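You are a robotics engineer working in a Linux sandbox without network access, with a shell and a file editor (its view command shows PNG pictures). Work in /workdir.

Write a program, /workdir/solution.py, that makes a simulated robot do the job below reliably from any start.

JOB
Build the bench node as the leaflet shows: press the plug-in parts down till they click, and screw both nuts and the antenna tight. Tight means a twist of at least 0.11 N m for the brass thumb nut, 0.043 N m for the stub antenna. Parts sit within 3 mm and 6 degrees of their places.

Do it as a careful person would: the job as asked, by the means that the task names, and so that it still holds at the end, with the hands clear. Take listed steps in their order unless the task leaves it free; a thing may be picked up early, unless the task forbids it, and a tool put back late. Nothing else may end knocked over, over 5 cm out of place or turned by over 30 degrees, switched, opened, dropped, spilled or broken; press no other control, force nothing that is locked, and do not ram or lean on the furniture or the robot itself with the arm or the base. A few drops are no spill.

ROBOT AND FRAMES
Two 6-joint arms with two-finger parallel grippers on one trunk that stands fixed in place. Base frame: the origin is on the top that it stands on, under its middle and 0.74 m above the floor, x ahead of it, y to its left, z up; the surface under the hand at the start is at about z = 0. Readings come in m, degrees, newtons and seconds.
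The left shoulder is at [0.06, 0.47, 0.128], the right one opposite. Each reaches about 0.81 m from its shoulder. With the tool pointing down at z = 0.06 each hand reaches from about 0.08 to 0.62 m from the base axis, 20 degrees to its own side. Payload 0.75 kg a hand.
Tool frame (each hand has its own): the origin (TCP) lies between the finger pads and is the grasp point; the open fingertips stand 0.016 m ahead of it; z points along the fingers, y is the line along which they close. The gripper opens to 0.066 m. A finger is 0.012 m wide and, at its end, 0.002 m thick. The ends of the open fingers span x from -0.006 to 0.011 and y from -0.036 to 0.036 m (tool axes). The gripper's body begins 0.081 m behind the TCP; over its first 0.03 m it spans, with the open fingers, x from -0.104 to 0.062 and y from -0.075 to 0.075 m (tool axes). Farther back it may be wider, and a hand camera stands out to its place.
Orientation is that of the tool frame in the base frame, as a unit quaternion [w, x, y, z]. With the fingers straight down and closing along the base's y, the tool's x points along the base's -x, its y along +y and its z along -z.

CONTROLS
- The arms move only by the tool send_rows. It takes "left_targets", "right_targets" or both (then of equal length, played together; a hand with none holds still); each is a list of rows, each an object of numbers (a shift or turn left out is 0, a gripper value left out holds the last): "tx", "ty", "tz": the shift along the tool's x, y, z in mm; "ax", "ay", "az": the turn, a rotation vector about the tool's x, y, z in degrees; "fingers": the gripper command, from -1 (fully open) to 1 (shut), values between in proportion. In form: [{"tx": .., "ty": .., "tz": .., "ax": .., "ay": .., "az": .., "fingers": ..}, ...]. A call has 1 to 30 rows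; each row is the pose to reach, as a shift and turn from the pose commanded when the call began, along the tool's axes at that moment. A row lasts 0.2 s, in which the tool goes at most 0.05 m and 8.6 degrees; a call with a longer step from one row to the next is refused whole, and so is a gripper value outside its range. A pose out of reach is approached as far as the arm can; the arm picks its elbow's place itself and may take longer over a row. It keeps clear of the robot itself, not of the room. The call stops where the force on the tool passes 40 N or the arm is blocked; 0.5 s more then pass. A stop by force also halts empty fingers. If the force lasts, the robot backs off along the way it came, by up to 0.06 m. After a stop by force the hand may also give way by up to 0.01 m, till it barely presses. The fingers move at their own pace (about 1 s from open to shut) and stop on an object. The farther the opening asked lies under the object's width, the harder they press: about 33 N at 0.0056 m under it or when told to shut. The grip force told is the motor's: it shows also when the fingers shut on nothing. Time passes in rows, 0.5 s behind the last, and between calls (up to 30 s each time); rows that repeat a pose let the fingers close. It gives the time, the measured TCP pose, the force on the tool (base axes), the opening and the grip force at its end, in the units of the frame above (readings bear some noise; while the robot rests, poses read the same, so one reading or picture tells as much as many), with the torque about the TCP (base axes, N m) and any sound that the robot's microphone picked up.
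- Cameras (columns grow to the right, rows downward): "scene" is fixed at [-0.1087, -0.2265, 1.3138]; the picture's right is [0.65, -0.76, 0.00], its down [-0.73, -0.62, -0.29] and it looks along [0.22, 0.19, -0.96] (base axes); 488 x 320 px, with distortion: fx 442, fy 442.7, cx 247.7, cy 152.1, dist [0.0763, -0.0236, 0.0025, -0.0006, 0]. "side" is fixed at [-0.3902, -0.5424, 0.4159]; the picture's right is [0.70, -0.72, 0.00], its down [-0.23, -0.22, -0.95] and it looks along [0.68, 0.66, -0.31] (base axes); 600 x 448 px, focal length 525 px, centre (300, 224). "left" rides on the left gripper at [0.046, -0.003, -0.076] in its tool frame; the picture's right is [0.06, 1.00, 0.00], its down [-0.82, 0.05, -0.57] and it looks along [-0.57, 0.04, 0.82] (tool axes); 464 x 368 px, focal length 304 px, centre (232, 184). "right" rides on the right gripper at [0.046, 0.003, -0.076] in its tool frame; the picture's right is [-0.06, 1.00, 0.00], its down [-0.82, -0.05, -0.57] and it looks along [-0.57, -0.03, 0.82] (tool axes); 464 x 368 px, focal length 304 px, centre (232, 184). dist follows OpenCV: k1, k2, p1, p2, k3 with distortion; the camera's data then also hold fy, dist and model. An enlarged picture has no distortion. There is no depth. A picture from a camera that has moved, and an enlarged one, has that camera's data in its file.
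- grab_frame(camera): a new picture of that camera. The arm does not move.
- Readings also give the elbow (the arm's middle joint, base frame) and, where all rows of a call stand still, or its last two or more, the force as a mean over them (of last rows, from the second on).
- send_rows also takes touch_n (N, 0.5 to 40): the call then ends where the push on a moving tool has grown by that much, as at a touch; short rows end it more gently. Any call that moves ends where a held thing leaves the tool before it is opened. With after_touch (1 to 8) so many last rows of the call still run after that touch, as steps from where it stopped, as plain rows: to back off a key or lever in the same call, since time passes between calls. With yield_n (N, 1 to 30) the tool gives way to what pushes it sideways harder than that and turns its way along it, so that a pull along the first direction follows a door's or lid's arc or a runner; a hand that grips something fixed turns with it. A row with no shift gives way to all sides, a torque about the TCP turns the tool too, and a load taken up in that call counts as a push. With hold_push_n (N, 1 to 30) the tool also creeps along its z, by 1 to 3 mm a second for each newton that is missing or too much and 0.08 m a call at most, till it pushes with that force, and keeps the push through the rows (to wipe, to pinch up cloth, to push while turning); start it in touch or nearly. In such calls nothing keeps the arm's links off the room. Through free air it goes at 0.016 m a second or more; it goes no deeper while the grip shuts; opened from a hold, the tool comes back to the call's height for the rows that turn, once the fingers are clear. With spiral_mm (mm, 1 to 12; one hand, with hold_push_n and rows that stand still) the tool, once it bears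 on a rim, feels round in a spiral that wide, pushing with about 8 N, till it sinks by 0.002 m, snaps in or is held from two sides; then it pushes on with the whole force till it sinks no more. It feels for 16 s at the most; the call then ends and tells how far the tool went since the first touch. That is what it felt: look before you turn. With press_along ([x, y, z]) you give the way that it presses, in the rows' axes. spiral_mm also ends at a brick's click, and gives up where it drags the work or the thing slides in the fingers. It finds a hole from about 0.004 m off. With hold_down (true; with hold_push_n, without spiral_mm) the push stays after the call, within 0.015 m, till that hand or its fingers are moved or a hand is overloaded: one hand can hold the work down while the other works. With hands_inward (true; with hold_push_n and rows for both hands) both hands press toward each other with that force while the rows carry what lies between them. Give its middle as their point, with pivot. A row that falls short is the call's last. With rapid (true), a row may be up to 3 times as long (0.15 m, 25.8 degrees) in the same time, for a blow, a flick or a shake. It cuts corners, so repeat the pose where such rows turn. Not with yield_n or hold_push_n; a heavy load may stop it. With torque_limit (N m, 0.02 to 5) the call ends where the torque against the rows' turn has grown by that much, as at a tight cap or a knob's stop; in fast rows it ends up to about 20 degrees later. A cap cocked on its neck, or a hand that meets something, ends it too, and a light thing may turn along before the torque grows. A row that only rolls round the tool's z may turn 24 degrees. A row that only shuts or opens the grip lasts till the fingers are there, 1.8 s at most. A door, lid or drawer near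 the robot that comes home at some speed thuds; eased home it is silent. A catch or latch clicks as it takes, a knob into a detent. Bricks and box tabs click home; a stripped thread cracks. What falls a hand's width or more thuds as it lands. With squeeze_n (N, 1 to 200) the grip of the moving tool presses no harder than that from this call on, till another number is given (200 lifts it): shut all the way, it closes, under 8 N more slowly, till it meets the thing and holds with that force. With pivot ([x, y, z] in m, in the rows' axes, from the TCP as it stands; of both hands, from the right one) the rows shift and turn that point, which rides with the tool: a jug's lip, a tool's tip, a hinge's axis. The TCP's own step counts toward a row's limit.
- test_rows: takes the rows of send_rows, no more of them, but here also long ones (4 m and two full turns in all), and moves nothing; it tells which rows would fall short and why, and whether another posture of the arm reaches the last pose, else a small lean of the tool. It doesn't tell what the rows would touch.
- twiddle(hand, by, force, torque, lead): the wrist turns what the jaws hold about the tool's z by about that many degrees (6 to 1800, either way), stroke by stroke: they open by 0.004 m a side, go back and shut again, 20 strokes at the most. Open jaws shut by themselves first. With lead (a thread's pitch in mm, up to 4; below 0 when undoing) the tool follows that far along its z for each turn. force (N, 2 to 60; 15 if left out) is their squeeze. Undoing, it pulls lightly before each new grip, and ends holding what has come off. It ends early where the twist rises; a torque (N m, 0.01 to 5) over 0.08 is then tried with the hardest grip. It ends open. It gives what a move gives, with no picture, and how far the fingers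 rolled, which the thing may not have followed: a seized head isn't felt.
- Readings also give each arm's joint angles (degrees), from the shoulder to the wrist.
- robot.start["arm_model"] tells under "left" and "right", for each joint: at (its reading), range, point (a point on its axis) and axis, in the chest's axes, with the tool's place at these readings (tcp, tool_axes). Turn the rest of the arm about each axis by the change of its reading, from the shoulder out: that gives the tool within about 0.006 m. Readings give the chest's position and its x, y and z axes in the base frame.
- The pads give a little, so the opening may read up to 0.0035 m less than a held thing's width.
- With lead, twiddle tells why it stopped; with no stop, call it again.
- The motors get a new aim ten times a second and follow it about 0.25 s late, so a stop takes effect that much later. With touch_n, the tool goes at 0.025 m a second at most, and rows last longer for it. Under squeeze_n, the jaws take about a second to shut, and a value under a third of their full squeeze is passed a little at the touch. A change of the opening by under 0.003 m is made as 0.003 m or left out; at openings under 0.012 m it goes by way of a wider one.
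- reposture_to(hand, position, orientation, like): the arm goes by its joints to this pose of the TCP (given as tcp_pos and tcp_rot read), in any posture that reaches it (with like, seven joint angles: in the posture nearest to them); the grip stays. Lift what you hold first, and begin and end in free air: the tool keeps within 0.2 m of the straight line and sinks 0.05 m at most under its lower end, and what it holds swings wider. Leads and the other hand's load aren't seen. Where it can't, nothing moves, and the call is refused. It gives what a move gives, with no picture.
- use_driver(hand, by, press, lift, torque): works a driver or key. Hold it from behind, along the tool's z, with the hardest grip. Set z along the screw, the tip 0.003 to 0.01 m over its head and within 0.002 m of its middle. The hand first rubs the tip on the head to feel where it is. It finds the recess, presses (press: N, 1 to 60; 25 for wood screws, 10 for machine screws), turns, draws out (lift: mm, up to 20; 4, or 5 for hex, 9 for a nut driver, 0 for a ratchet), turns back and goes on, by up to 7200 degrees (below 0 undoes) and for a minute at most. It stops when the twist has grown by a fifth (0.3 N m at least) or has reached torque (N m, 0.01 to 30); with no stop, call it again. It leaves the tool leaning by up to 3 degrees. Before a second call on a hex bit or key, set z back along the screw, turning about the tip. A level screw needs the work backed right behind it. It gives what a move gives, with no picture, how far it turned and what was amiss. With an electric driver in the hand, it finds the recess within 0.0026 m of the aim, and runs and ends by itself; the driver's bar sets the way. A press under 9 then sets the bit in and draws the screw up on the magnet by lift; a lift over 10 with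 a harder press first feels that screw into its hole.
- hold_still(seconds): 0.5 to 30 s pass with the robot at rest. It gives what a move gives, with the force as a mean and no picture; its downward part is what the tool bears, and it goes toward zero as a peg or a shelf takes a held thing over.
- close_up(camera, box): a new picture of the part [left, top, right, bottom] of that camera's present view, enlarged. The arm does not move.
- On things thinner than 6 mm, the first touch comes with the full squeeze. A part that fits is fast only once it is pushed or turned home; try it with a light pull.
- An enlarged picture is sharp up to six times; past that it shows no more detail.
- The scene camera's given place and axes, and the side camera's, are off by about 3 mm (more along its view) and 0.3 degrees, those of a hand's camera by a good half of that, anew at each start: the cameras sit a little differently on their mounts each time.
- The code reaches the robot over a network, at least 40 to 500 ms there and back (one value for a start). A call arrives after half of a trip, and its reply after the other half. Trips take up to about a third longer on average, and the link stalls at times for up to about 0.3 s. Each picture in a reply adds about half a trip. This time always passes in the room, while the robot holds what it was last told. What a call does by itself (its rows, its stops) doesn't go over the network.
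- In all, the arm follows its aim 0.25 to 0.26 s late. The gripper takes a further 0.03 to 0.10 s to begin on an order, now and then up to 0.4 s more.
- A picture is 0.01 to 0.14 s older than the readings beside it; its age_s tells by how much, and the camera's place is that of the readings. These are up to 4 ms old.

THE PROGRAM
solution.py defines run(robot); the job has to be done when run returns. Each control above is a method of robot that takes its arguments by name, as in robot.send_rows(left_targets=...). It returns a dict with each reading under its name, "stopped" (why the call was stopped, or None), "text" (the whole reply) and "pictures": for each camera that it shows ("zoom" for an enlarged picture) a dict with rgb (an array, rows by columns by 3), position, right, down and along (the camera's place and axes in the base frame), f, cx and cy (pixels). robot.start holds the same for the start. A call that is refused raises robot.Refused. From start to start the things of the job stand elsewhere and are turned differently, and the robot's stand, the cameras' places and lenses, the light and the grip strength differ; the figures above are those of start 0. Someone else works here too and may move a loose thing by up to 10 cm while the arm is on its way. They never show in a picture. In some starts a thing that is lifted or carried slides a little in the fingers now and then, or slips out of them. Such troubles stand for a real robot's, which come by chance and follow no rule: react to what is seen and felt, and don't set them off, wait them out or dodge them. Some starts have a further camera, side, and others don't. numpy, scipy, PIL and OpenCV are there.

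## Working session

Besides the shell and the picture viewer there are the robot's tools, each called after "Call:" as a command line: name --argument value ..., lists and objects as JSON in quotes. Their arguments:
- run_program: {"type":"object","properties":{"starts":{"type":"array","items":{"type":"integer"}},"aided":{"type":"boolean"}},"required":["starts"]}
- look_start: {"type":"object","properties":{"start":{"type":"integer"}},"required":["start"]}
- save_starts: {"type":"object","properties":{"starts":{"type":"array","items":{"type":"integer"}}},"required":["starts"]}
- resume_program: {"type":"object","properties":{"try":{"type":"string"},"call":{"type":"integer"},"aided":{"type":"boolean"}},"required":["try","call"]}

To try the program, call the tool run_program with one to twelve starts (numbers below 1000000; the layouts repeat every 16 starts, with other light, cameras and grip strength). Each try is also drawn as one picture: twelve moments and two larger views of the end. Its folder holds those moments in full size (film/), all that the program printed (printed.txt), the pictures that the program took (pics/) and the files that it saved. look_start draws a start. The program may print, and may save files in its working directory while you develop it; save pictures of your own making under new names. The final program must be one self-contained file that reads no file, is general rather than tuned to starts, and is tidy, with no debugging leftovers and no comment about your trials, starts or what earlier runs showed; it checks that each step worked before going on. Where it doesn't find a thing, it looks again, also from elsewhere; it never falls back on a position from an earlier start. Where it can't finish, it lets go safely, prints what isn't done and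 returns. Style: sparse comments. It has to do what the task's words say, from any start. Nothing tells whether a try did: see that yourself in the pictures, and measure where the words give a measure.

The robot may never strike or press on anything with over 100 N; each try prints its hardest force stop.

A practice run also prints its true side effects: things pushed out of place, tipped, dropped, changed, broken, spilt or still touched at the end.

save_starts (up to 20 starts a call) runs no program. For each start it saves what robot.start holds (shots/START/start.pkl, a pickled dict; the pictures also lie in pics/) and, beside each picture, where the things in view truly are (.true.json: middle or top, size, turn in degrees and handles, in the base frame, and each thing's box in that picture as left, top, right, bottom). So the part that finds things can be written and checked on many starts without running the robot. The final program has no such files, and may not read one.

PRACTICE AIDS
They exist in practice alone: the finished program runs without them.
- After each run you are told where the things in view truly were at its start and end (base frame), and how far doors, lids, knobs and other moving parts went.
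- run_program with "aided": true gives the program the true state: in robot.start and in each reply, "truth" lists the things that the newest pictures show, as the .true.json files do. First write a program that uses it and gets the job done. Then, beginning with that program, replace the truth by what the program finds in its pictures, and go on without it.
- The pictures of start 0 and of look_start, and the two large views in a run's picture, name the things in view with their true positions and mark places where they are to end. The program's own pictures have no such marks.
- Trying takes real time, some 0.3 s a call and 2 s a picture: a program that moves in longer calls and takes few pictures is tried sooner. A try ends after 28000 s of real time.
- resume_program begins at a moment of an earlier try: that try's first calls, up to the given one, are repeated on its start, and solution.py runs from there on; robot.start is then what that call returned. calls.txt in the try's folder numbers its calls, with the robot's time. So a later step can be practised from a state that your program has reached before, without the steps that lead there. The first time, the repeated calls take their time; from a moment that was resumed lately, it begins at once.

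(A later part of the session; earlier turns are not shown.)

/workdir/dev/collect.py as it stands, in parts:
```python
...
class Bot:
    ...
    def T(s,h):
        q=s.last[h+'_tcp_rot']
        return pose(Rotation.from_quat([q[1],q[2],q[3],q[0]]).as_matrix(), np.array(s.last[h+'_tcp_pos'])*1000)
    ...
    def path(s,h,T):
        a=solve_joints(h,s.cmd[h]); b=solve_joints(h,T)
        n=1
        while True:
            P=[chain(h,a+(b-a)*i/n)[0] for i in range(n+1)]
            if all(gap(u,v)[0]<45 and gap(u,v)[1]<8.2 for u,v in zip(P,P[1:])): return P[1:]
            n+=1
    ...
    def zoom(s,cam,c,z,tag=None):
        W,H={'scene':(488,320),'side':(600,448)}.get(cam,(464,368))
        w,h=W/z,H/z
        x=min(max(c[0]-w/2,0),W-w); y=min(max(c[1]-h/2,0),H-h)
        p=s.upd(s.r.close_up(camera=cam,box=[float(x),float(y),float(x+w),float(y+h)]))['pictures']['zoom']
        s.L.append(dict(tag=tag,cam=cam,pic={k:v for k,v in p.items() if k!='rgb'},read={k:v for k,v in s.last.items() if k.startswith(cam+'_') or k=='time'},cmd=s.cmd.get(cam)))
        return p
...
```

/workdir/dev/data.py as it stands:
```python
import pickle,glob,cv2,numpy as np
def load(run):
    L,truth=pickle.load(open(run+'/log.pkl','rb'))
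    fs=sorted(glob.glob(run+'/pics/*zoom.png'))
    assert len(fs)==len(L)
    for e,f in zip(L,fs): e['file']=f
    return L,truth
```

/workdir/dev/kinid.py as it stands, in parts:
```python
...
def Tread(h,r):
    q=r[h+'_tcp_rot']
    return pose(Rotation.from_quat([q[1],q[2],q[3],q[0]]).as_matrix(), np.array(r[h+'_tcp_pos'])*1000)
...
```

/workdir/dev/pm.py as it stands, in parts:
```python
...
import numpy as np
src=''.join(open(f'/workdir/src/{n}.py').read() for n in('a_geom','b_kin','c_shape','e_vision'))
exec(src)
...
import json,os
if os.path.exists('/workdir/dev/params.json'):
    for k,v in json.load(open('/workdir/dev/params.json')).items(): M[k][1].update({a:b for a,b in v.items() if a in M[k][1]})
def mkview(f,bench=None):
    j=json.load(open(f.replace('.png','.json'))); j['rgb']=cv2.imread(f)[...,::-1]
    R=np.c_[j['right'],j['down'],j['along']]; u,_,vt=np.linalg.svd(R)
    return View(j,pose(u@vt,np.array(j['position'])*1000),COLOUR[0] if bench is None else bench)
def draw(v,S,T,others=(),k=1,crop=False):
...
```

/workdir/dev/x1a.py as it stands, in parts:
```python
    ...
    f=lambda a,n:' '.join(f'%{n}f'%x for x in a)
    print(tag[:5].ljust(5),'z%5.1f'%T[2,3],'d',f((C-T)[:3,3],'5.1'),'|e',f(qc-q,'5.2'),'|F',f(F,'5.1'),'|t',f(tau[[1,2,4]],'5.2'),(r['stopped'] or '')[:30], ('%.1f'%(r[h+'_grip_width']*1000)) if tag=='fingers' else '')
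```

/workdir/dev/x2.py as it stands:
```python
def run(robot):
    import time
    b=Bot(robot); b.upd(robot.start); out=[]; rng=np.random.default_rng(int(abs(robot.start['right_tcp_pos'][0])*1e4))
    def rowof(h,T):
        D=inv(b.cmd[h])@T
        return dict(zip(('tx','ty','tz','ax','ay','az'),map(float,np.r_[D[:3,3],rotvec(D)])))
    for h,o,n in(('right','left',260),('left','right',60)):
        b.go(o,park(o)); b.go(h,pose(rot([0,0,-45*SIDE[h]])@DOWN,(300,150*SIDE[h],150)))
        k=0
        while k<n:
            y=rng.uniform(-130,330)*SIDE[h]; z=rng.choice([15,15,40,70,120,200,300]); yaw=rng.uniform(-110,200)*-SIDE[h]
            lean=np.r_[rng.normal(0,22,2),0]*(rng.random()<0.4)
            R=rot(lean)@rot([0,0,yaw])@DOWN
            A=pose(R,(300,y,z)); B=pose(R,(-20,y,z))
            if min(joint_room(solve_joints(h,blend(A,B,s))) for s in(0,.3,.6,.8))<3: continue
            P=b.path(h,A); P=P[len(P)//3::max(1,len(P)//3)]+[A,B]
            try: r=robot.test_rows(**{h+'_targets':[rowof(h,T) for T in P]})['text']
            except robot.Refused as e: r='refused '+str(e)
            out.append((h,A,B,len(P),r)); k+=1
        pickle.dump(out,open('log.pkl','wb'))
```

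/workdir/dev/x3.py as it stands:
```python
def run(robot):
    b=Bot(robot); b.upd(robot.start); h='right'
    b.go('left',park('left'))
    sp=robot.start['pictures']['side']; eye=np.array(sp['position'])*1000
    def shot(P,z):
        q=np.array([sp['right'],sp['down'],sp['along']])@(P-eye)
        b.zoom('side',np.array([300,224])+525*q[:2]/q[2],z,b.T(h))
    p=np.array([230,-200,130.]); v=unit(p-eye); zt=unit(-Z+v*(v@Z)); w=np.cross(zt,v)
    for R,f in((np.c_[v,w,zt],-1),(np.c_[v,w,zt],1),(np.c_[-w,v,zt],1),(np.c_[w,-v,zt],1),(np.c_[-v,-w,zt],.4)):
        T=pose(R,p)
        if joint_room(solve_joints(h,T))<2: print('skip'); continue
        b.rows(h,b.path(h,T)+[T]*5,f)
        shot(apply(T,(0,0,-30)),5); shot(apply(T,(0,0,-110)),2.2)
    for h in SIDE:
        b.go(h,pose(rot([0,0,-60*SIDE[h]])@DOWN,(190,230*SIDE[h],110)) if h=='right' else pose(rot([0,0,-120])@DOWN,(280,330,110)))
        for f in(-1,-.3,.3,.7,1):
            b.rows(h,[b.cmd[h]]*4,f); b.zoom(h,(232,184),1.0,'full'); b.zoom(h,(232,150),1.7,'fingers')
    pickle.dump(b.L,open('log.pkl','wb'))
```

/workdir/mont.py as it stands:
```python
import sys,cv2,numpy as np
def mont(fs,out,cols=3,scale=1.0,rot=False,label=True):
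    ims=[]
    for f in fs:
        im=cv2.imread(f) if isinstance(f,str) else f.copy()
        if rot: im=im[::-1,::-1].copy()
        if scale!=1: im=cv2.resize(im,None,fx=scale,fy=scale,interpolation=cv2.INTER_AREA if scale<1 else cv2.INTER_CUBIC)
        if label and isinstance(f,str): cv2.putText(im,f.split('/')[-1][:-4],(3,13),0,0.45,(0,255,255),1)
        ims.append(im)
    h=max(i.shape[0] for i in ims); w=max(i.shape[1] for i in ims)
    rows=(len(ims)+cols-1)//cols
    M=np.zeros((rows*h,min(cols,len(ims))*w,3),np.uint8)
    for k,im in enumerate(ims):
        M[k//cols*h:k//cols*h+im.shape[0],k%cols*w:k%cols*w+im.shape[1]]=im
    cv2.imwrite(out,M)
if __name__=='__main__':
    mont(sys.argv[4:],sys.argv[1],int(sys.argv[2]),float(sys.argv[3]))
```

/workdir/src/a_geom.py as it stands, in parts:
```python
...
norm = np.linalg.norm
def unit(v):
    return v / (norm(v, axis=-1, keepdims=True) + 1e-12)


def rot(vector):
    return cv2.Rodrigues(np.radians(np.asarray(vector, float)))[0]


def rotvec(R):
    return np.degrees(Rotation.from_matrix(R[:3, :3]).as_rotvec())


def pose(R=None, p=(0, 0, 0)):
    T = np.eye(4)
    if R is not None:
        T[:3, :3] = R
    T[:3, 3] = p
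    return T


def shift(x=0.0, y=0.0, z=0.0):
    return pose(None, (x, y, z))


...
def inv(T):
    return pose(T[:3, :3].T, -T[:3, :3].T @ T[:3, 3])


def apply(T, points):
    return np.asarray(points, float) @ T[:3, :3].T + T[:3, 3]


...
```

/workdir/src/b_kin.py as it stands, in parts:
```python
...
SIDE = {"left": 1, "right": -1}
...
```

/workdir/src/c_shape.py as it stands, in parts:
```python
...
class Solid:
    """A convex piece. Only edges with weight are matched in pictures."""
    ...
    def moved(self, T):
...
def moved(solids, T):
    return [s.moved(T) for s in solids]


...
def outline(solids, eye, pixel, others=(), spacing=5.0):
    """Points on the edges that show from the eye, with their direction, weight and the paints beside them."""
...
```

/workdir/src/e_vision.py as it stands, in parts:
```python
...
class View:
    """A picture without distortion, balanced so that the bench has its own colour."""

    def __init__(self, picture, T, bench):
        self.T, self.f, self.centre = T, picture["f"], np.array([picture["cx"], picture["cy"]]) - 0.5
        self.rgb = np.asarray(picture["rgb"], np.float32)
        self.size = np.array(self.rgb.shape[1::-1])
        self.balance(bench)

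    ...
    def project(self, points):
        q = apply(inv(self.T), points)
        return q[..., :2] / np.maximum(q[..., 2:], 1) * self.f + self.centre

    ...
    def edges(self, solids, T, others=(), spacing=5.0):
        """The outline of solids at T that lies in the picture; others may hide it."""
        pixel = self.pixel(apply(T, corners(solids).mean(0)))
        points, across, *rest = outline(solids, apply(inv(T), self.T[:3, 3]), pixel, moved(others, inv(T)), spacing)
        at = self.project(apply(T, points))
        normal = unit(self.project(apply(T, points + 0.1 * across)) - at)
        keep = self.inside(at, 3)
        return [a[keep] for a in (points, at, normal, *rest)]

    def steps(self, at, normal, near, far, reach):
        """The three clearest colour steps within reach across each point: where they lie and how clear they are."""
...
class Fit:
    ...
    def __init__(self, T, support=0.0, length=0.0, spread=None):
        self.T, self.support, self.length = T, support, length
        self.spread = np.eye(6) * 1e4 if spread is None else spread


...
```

View /tmp/m.png

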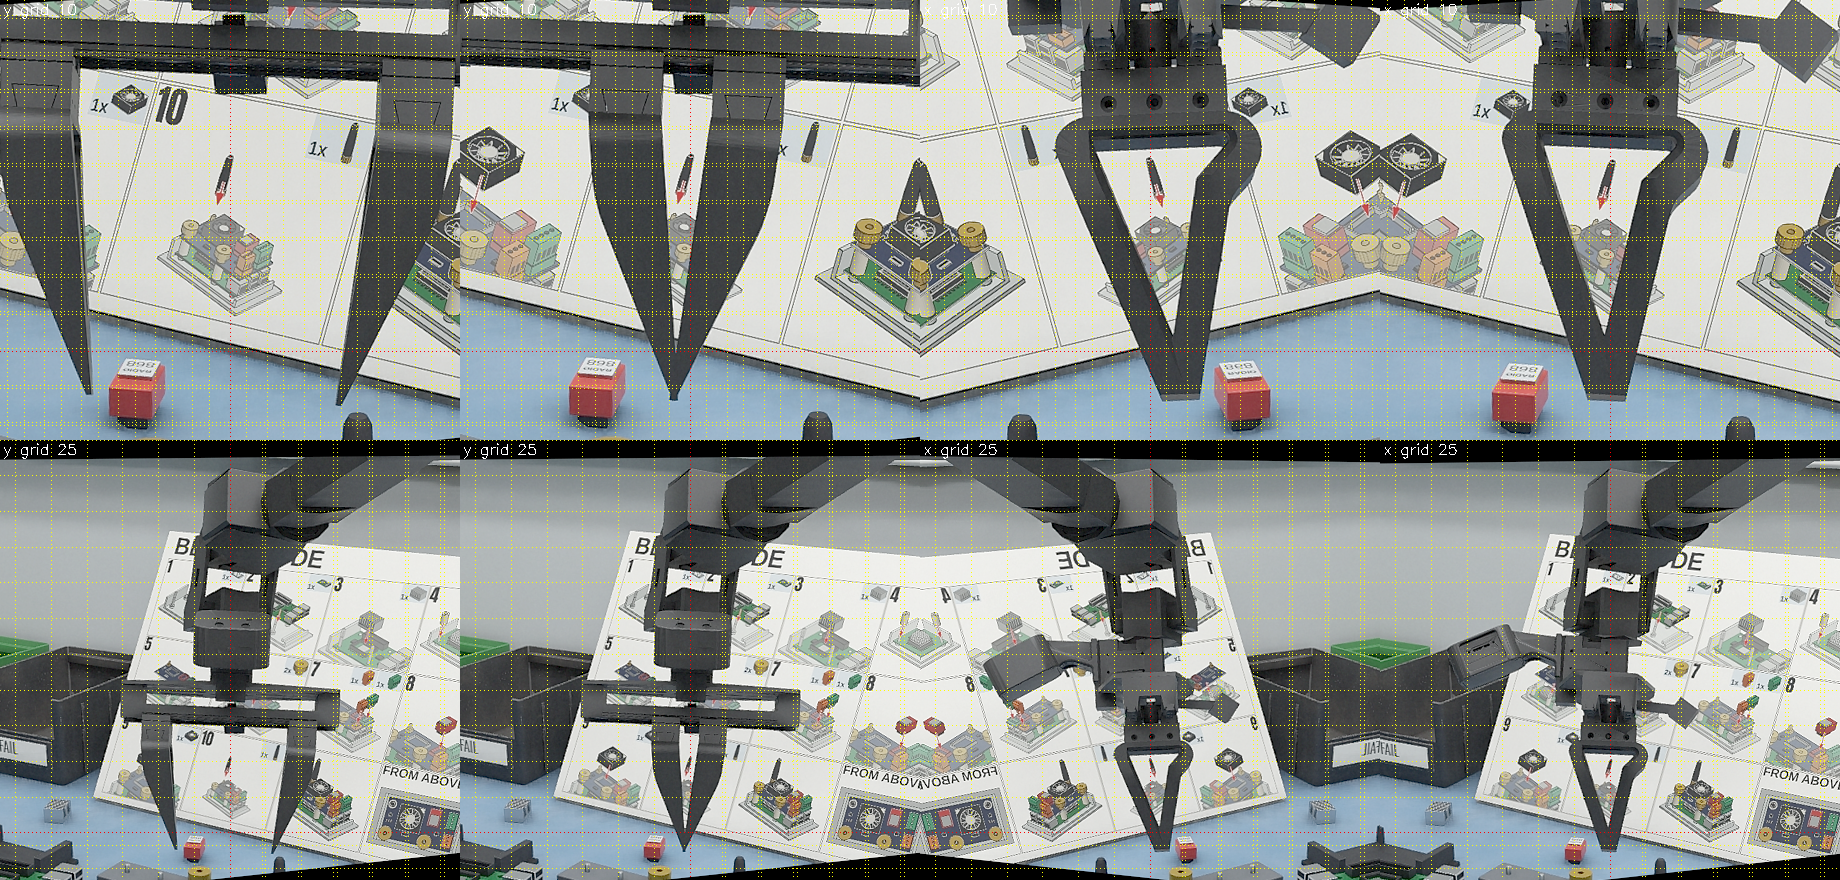

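```bash
cd /workdir; cat > dev/fing.py <<'E'
import sys; sys.path.insert(0,'/workdir/dev')
from pm import *
from mont import mont
import pickle,glob
from scipy.optimize import least_squares
np.set_printoptions(precision=2,suppress=True,linewidth=220)
def _cam(sg):
    r=np.array([0.06*sg,1,0]); a=unit(np.array([-0.572,0.035*sg,0.82])); r=unit(r-a*(r@a))
    return pose(np.c_[r,np.cross(a,r),a],(46.3,-2.5*sg,-76.3))
def Tread(h,r):
    q=r[h+'_tcp_rot']
    return pose(Rotation.from_quat([q[1],q[2],q[3],q[0]]).as_matrix(), np.array(r[h+'_tcp_pos'])*1000)
N=['z','x0','x1','i0','t0','x0b','x1b','ib','tb0','tb1']; p0=np.array([16,-1.5,9,0,1.2,-18,17,4,15,15.])
def fingers(p,w):
    z,x0,x1,i0,t0,x0b,x1b,ib,tb0,tb1=p
    return [Solid([(x,s*(w/2+y),zz) for x,y,zz in((x0,i0,z),(x1,i0,z),(x0,i0+t0,z),(x1,i0+t0,z),(x0b,ib,-30),(x1b,ib,-30),(x0b,tb0,-30),(x1b,tb0,-30))],'finger') for s in(1,-1)]
G=[]; cams={h:[] for h in SIDE}
L=pickle.load(open('runs/009_start0/log.pkl','rb')); fs=sorted(glob.glob('runs/009_start0/pics/*zoom.png'))
for s in range(16):
    st=pickle.load(open(f'shots/{s}/start.pkl','rb'))
    for h in SIDE:
        pc=st['pictures'][h]; R=np.c_[pc['right'],pc['down'],pc['along']]; u,_,vt=np.linalg.svd(R)
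        cams[h].append(inv(Tread(h,st))@pose(u@vt,np.array(pc['position'])*1000))
CAM={h:pose(Rotation.from_matrix([c[:3,:3] for c in cams[h]]).mean().as_matrix(),np.mean([c[:3,3] for c in cams[h]],0)) for h in SIDE}
for h in SIDE: print(h,CAM[h][:3,3],np.std([c[:3,3] for c in cams[h]],0),rotvec(CAM[h]),np.std([rotvec(c@inv(CAM[h])) for c in cams[h]],0),CAM[h][:3,:3].T.round(4).tolist())
for s in range(16):
    st=pickle.load(open(f'shots/{s}/start.pkl','rb'))
    for h in SIDE:
        V=[(View(st['pictures'][h],CAM[h],COLOUR[0]),st[h+'_grip_width']*1000)]
        if s==0:
            for e,f in zip(L,fs):
                if e['cam']==h: v=mkview(f); v.T=CAM[h]; V.append((v,e['read'][h+'_grip_width']*1000))
        G.append([V,np.zeros(6)])
for run in('006_start2','006_start8','006_start11'):
    LL=pickle.load(open(f'runs/{run}/log.pkl','rb'))[0]; ff=sorted(glob.glob(f'runs/{run}/pics/*zoom.png'))
    for e,f in zip(LL,ff):
        if e['tag']=='fingers':
            v=mkview(f); v.T=CAM[e['cam']]; G[int(run.split('start')[1])*2+(e['cam']=='right')][0].append((v,66.1))
def Tof(x): return shift(0,0,16)@pose(rot(x[3:]),x[:3])@shift(0,0,-16)
p=p0.copy()
for reach in(30,22,16,10,8,5,5,4,3,3):
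    # linearised bundle
    n=len(p)+6*len(G); H=np.zeros((n,n)); g=np.zeros(n); tot=hit=0
    for gi,(V,x) in enumerate(G):
        for v,w in V:
            S=fingers(p,w); T=Tof(x)
            pts,at,nm,wt,near,far=v.edges(S,T,(),5)
            k=(far!=PAINT['finger'])&(pts[:,2]>-18); pts,at,nm,wt,near,far=[a[k] for a in(pts,at,nm,wt,near,far)]
            off,cl=v.steps(at,nm,near,far,reach*v.f/304); off=off[:,0]; cl=cl[:,0]
            # barycentric dependence on the parameters
            z,x0,x1,i0,t0,x0b,x1b,ib,tb0,tb1=p; a=(z-pts[:,2])/(z+30); s=np.sign(pts[:,1])
            u=(pts[:,0]-(x0*(1-a)+x0b*a))/((x1-x0)*(1-a)+(x1b-x0b)*a); o=(np.abs(pts[:,1])-w/2-(i0*(1-a)+ib*a))/(t0*(1-a)+(tb0-ib)*a)
            def P(p):
                z,x0,x1,i0,t0,x0b,x1b,ib,tb0,tb1=p
                return np.c_[(x0+u*(x1-x0))*(1-a)+(x0b+u*(x1b-x0b))*a,s*(w/2+(i0+o*t0)*(1-a)+(ib+o*(tb0-ib))*a),z-a*(z+30)]
            f=lambda p,x:(v.project(apply(Tof(x),P(p)))*nm).sum(1)
            f0=f(p,x); J=np.zeros((len(at),n))
            for i in range(len(p)): J[:,i]=(f(p+.01*np.eye(len(p))[i],x)-f0)/.01
            for i in range(6): J[:,len(p)+6*gi+i]=(f(p,x+.01*np.eye(6)[i])-f0)/.01
            W=wt*cl/(1+(off/(reach*.3*v.f/304))**2)*.3; H+=(J.T*W)@J; g+=(J.T*W)@off; tot+=len(off); hit+=(np.abs(off)<1).sum()
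        i=len(p)+6*gi; pr=1/np.array([1.7,1.7,2.5,.25,.25,.25])**2; H[i:i+6,i:i+6]+=np.diag(pr); g[i:i+6]-=pr*x
    H[:len(p),:len(p)]+=np.eye(len(p))*.2; g[:len(p)]-=.2*(p-p0)
    d=np.linalg.solve(H,g); p=p+d[:len(p)]
    for gi,e in enumerate(G): e[1]=e[1]+d[len(p)+6*gi:len(p)+6*gi+6]
    print(reach,p,'%.2f'%(hit/tot))
Xs=np.array([e[1] for e in G]); print(Xs.mean(0),Xs.std(0)); print(Xs[[0,1,4,5,16,17,22,23]])
mont([draw(v,fingers(p,w),Tof(G[g][1])) for g,i in((0,0),(1,2),(1,4),(1,6),(1,8),(1,9),(7,0),(28,0)) for v,w in[G[g][0][i]]],'/tmp/m.png',4)
E
python3 dev/fing.py
```

```text
left [ 46.57  -2.88 -77.34] [0.44 0.26 0.32] [-28.08 -26.43  83.62] [0.08 0.07 0.06] [[0.0601, 0.9982, -0.0001], [-0.8168, 0.0491, -0.5749], [-0.5738, 0.0346, 0.8182]]
right [ 46.44   3.1  -75.85] [0.92 0.87 0.21] [-26.87 -28.51  90.22] [0.07 0.07 0.06] [[-0.0599, 0.9982, -0.0003], [-0.8168, -0.0492, -0.5748], [-0.5738, -0.0342, 0.8183]]
30 [ 13.93  -0.96   8.58  -0.22   1.75 -21.6   18.18   5.87  17.28  15.  ] 0.13
22 [ 14.28  -1.3    8.56  -0.13   1.65 -17.59  18.02   4.58  18.52  15.  ] 0.65
16 [ 14.36  -1.32   8.57  -0.11   1.45 -17.49  18.63   4.38  17.43  15.  ] 0.87
10 [ 14.25  -1.35   8.58  -0.07   1.4  -17.18  18.27   4.27  17.76  15.  ] 0.90
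8 [ 14.35  -1.37   8.55  -0.05   1.39 -17.21  18.31   4.27  17.73  15.  ] 0.93
5 [ 14.48  -1.4    8.54  -0.02   1.41 -17.29  18.24   4.31  17.91  15.  ] 0.94
5 [ 14.52  -1.4    8.54  -0.02   1.41 -17.34  18.27   4.34  17.93  15.  ] 0.94
4 [ 14.6   -1.41   8.53  -0.02   1.44 -17.42  18.24   4.38  18.06  15.  ] 0.95
3 [ 14.7   -1.41   8.52  -0.01   1.49 -17.49  18.24   4.41  18.15  15.  ] 0.95
3 [ 14.74  -1.42   8.51  -0.01   1.51 -17.5   18.27   4.42  18.14  15.  ] 0.95
[ 0.03  0.59  0.6  -0.01 -0.   -0.02] [1.27 1.01 1.88 0.05 0.06 0.13]
[[ 1.1   0.02  0.45 -0.02 -0.15 -0.08]
 [-1.06  1.82  2.73 -0.07 -0.2  -0.2 ]
 [ 1.59  1.   -4.97 -0.08  0.05  0.11]
 [-1.14  0.69  3.63 -0.12  0.02 -0.06]
 [ 1.84  0.73  0.32 -0.03  0.14  0.12]
 [-1.27  1.    2.45  0.01  0.05 -0.18]
 [ 0.28  1.32 -1.83 -0.08  0.04  0.26]
 [ 0.47  1.78  0.48  0.01  0.03 -0.28]]
```

View /tmp/m.png

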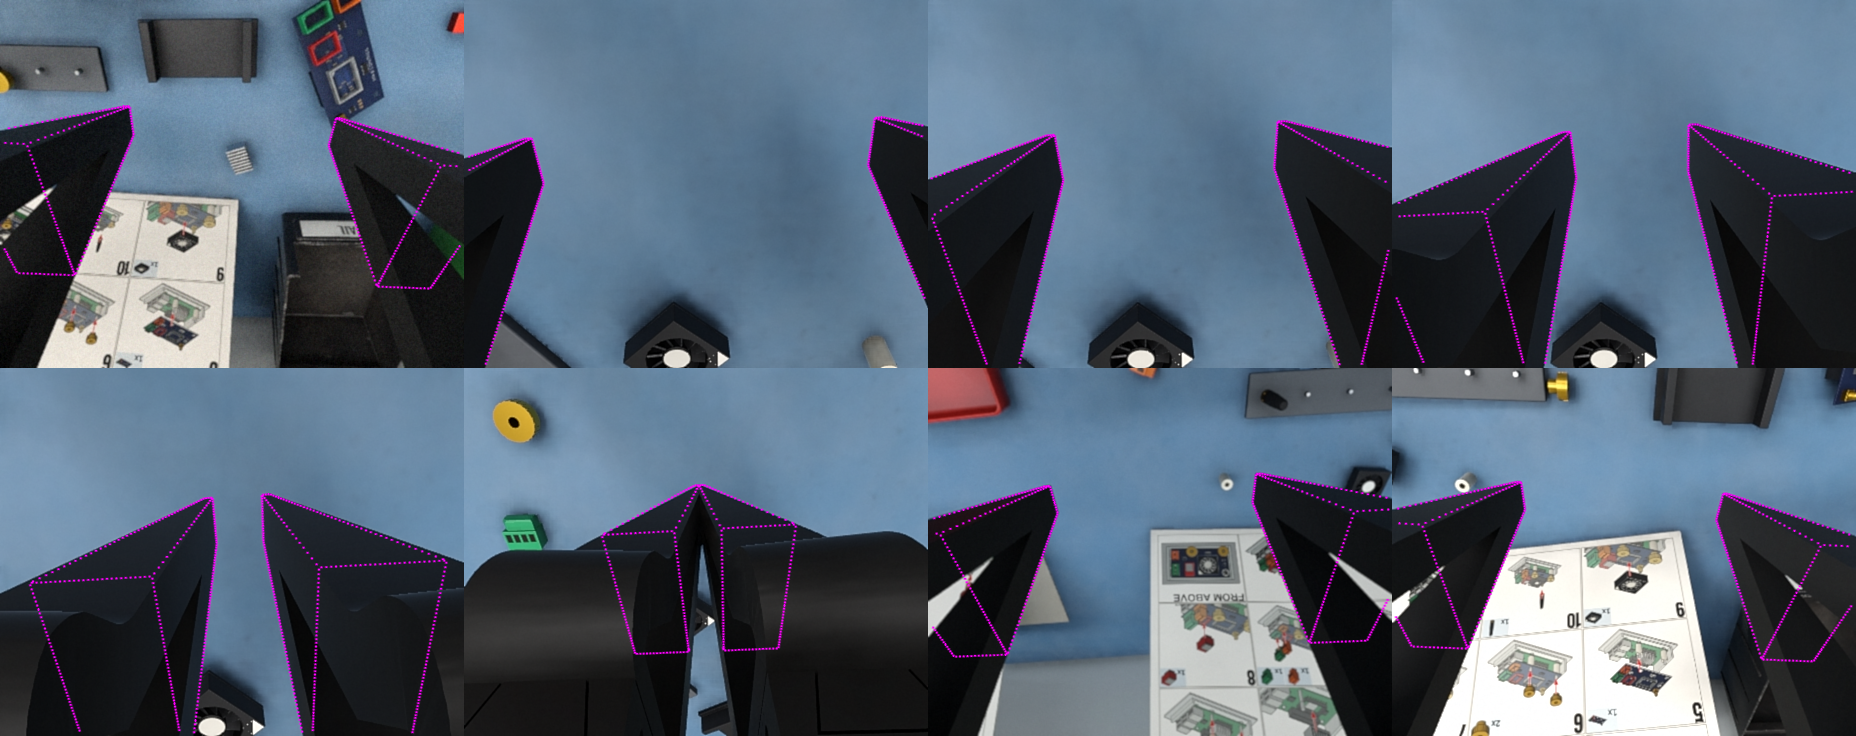

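```bash
cd /workdir; mkdir -p old; cp -r src old/src1; sed -i "s#/workdir/src/#/workdir/old/src1/#" dev/pm.py
cat > src/b_kin.py <<'E'
# ---------------------------------------------------------------- kinematics

SIDE = {"left": 1, "right": -1}
JOINT_AXES = np.array([Z, Y, Y, X, Y, X])
LINKS = np.array([[0, 0, 0], [59.55, 0, 300], [200, 0, 0], [100, 0, 0], [104.7, 0, 0], [95, 0, 0]])
FLANGE = np.array([[0, 0, 1], [0, 1, 0], [-1, 0, 0.0]])
# Narrower than the joints' ranges where the arm would meet the robot or stretch its elbow or wrist.
LIMITS = {"left": np.array([[-76, 30], [-90, 70], [12, 150], [-150, 150], [8, 126], [-175, 175.0]]),
          "right": np.array([[-30, 76], [-90, 70], [12, 150], [-150, 150], [8, 126], [-175, 175.0]])}


def shoulder(side):
    return np.array([60.0, 470.0 * SIDE[side], 128.0])


def chain(side, q):
    """The tool's pose, and a point on and the direction of each joint's axis."""
    p, R, points, axes = shoulder(side), np.eye(3), [], []
    for j in range(6):
        points.append(p)
        axes.append(R @ JOINT_AXES[j])
        R = R @ rot(JOINT_AXES[j] * (q[j] - (90 if j == 2 else 0)))
        p = p + R @ LINKS[j]
    return pose(R @ FLANGE, p), np.array(points), np.array(axes)


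def jacobian(side, q, point):
    """The shift of a point that rides on the tool, and the tool's turn, for one degree of each joint."""
    _, points, axes = chain(side, q)
    return np.r_[np.radians(np.cross(axes, point - points)).T, axes.T]


def solve_joints(side, T):
    """Joint angles for a pose or a stack of poses, with the elbow up and the wrist unflipped; NaN out of reach."""
    wrist = T[..., :3, 3] - T[..., :3, 2] * LINKS[4:, 0].sum() - shoulder(side)
    upper, fore, span = norm(LINKS[1]), LINKS[2:4, 0].sum(), norm(wrist, axis=-1)
    span = np.where((span > 60) & (span < upper + fore - 0.1), span, np.nan)
    crook = np.arctan2(LINKS[1, 0], LINKS[1, 2])
    swivel = np.arctan2(wrist[..., 1], wrist[..., 0])
    lift = np.arccos(wrist[..., 2] / span) - np.arccos((upper ** 2 + span ** 2 - fore ** 2) / (2 * upper * span)) - crook
    bend = np.pi + crook - np.arccos((upper ** 2 + fore ** 2 - span ** 2) / (2 * upper * fore))
    c, s, cp, sp = np.cos(swivel), np.sin(swivel), np.sin(lift + bend), -np.cos(lift + bend)
    forearm = np.stack([c * cp, s * cp, -sp, -s, c, 0 * c, c * sp, s * sp, cp], -1).reshape(c.shape + (3, 3))
    M = forearm @ T[..., :3, :3] @ FLANGE.T
    return np.degrees(np.stack([swivel, lift, bend, np.arctan2(M[..., 1, 0], -M[..., 2, 0]),
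                                np.arccos(np.clip(M[..., 0, 0], -1, 1)), np.arctan2(M[..., 0, 1], M[..., 0, 2])], -1))


def joint_room(side, q):
    """How far each joint is from its nearer limit."""
    return np.nan_to_num(np.minimum(q - LIMITS[side][:, 0], LIMITS[side][:, 1] - q), nan=-99)


E
python3 - <<'E'
import re
s=open('/workdir/src/e_vision.py').read()
s=s.replace('''    def __init__(self, picture, T, bench):
        self.T, self.f, self.centre = T, picture["f"], np.array([picture["cx"], picture["cy"]]) - 0.5
''','''    def __init__(self, picture, T, bench, blockers=()):
        self.T, self.blockers = T, list(blockers)
        self.f, self.centre = picture["f"], np.array([picture["cx"], picture["cy"]]) - 0.5
''')
s=s.replace('''        points, across, *rest = outline(solids, apply(inv(T), self.T[:3, 3]), pixel, moved(others, inv(T)), spacing)
''','''        others = moved(self.blockers + list(others), inv(T))
        points, across, *rest = outline(solids, apply(inv(T), self.T[:3, 3]), pixel, others, spacing)
''')
open('/workdir/src/e_vision.py','w').write(s)
E
python3 - <<'E'
import sys; sys.path.insert(0,'/workdir/dev')
from pm import *
from mont import mont
import pickle,glob
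from data import load
L,t=load('runs/006_start2'); ims=[]
for e in L:
    if isinstance(e['tag'],dict) and e['tag']['name'].startswith('node'): ims.append(e['file'])
mont(ims[:6]+['shots/0/pics/000_left.png','shots/2/pics/000_left.png'],'/tmp/m.png',4)
E
```

```text
(no output)
```

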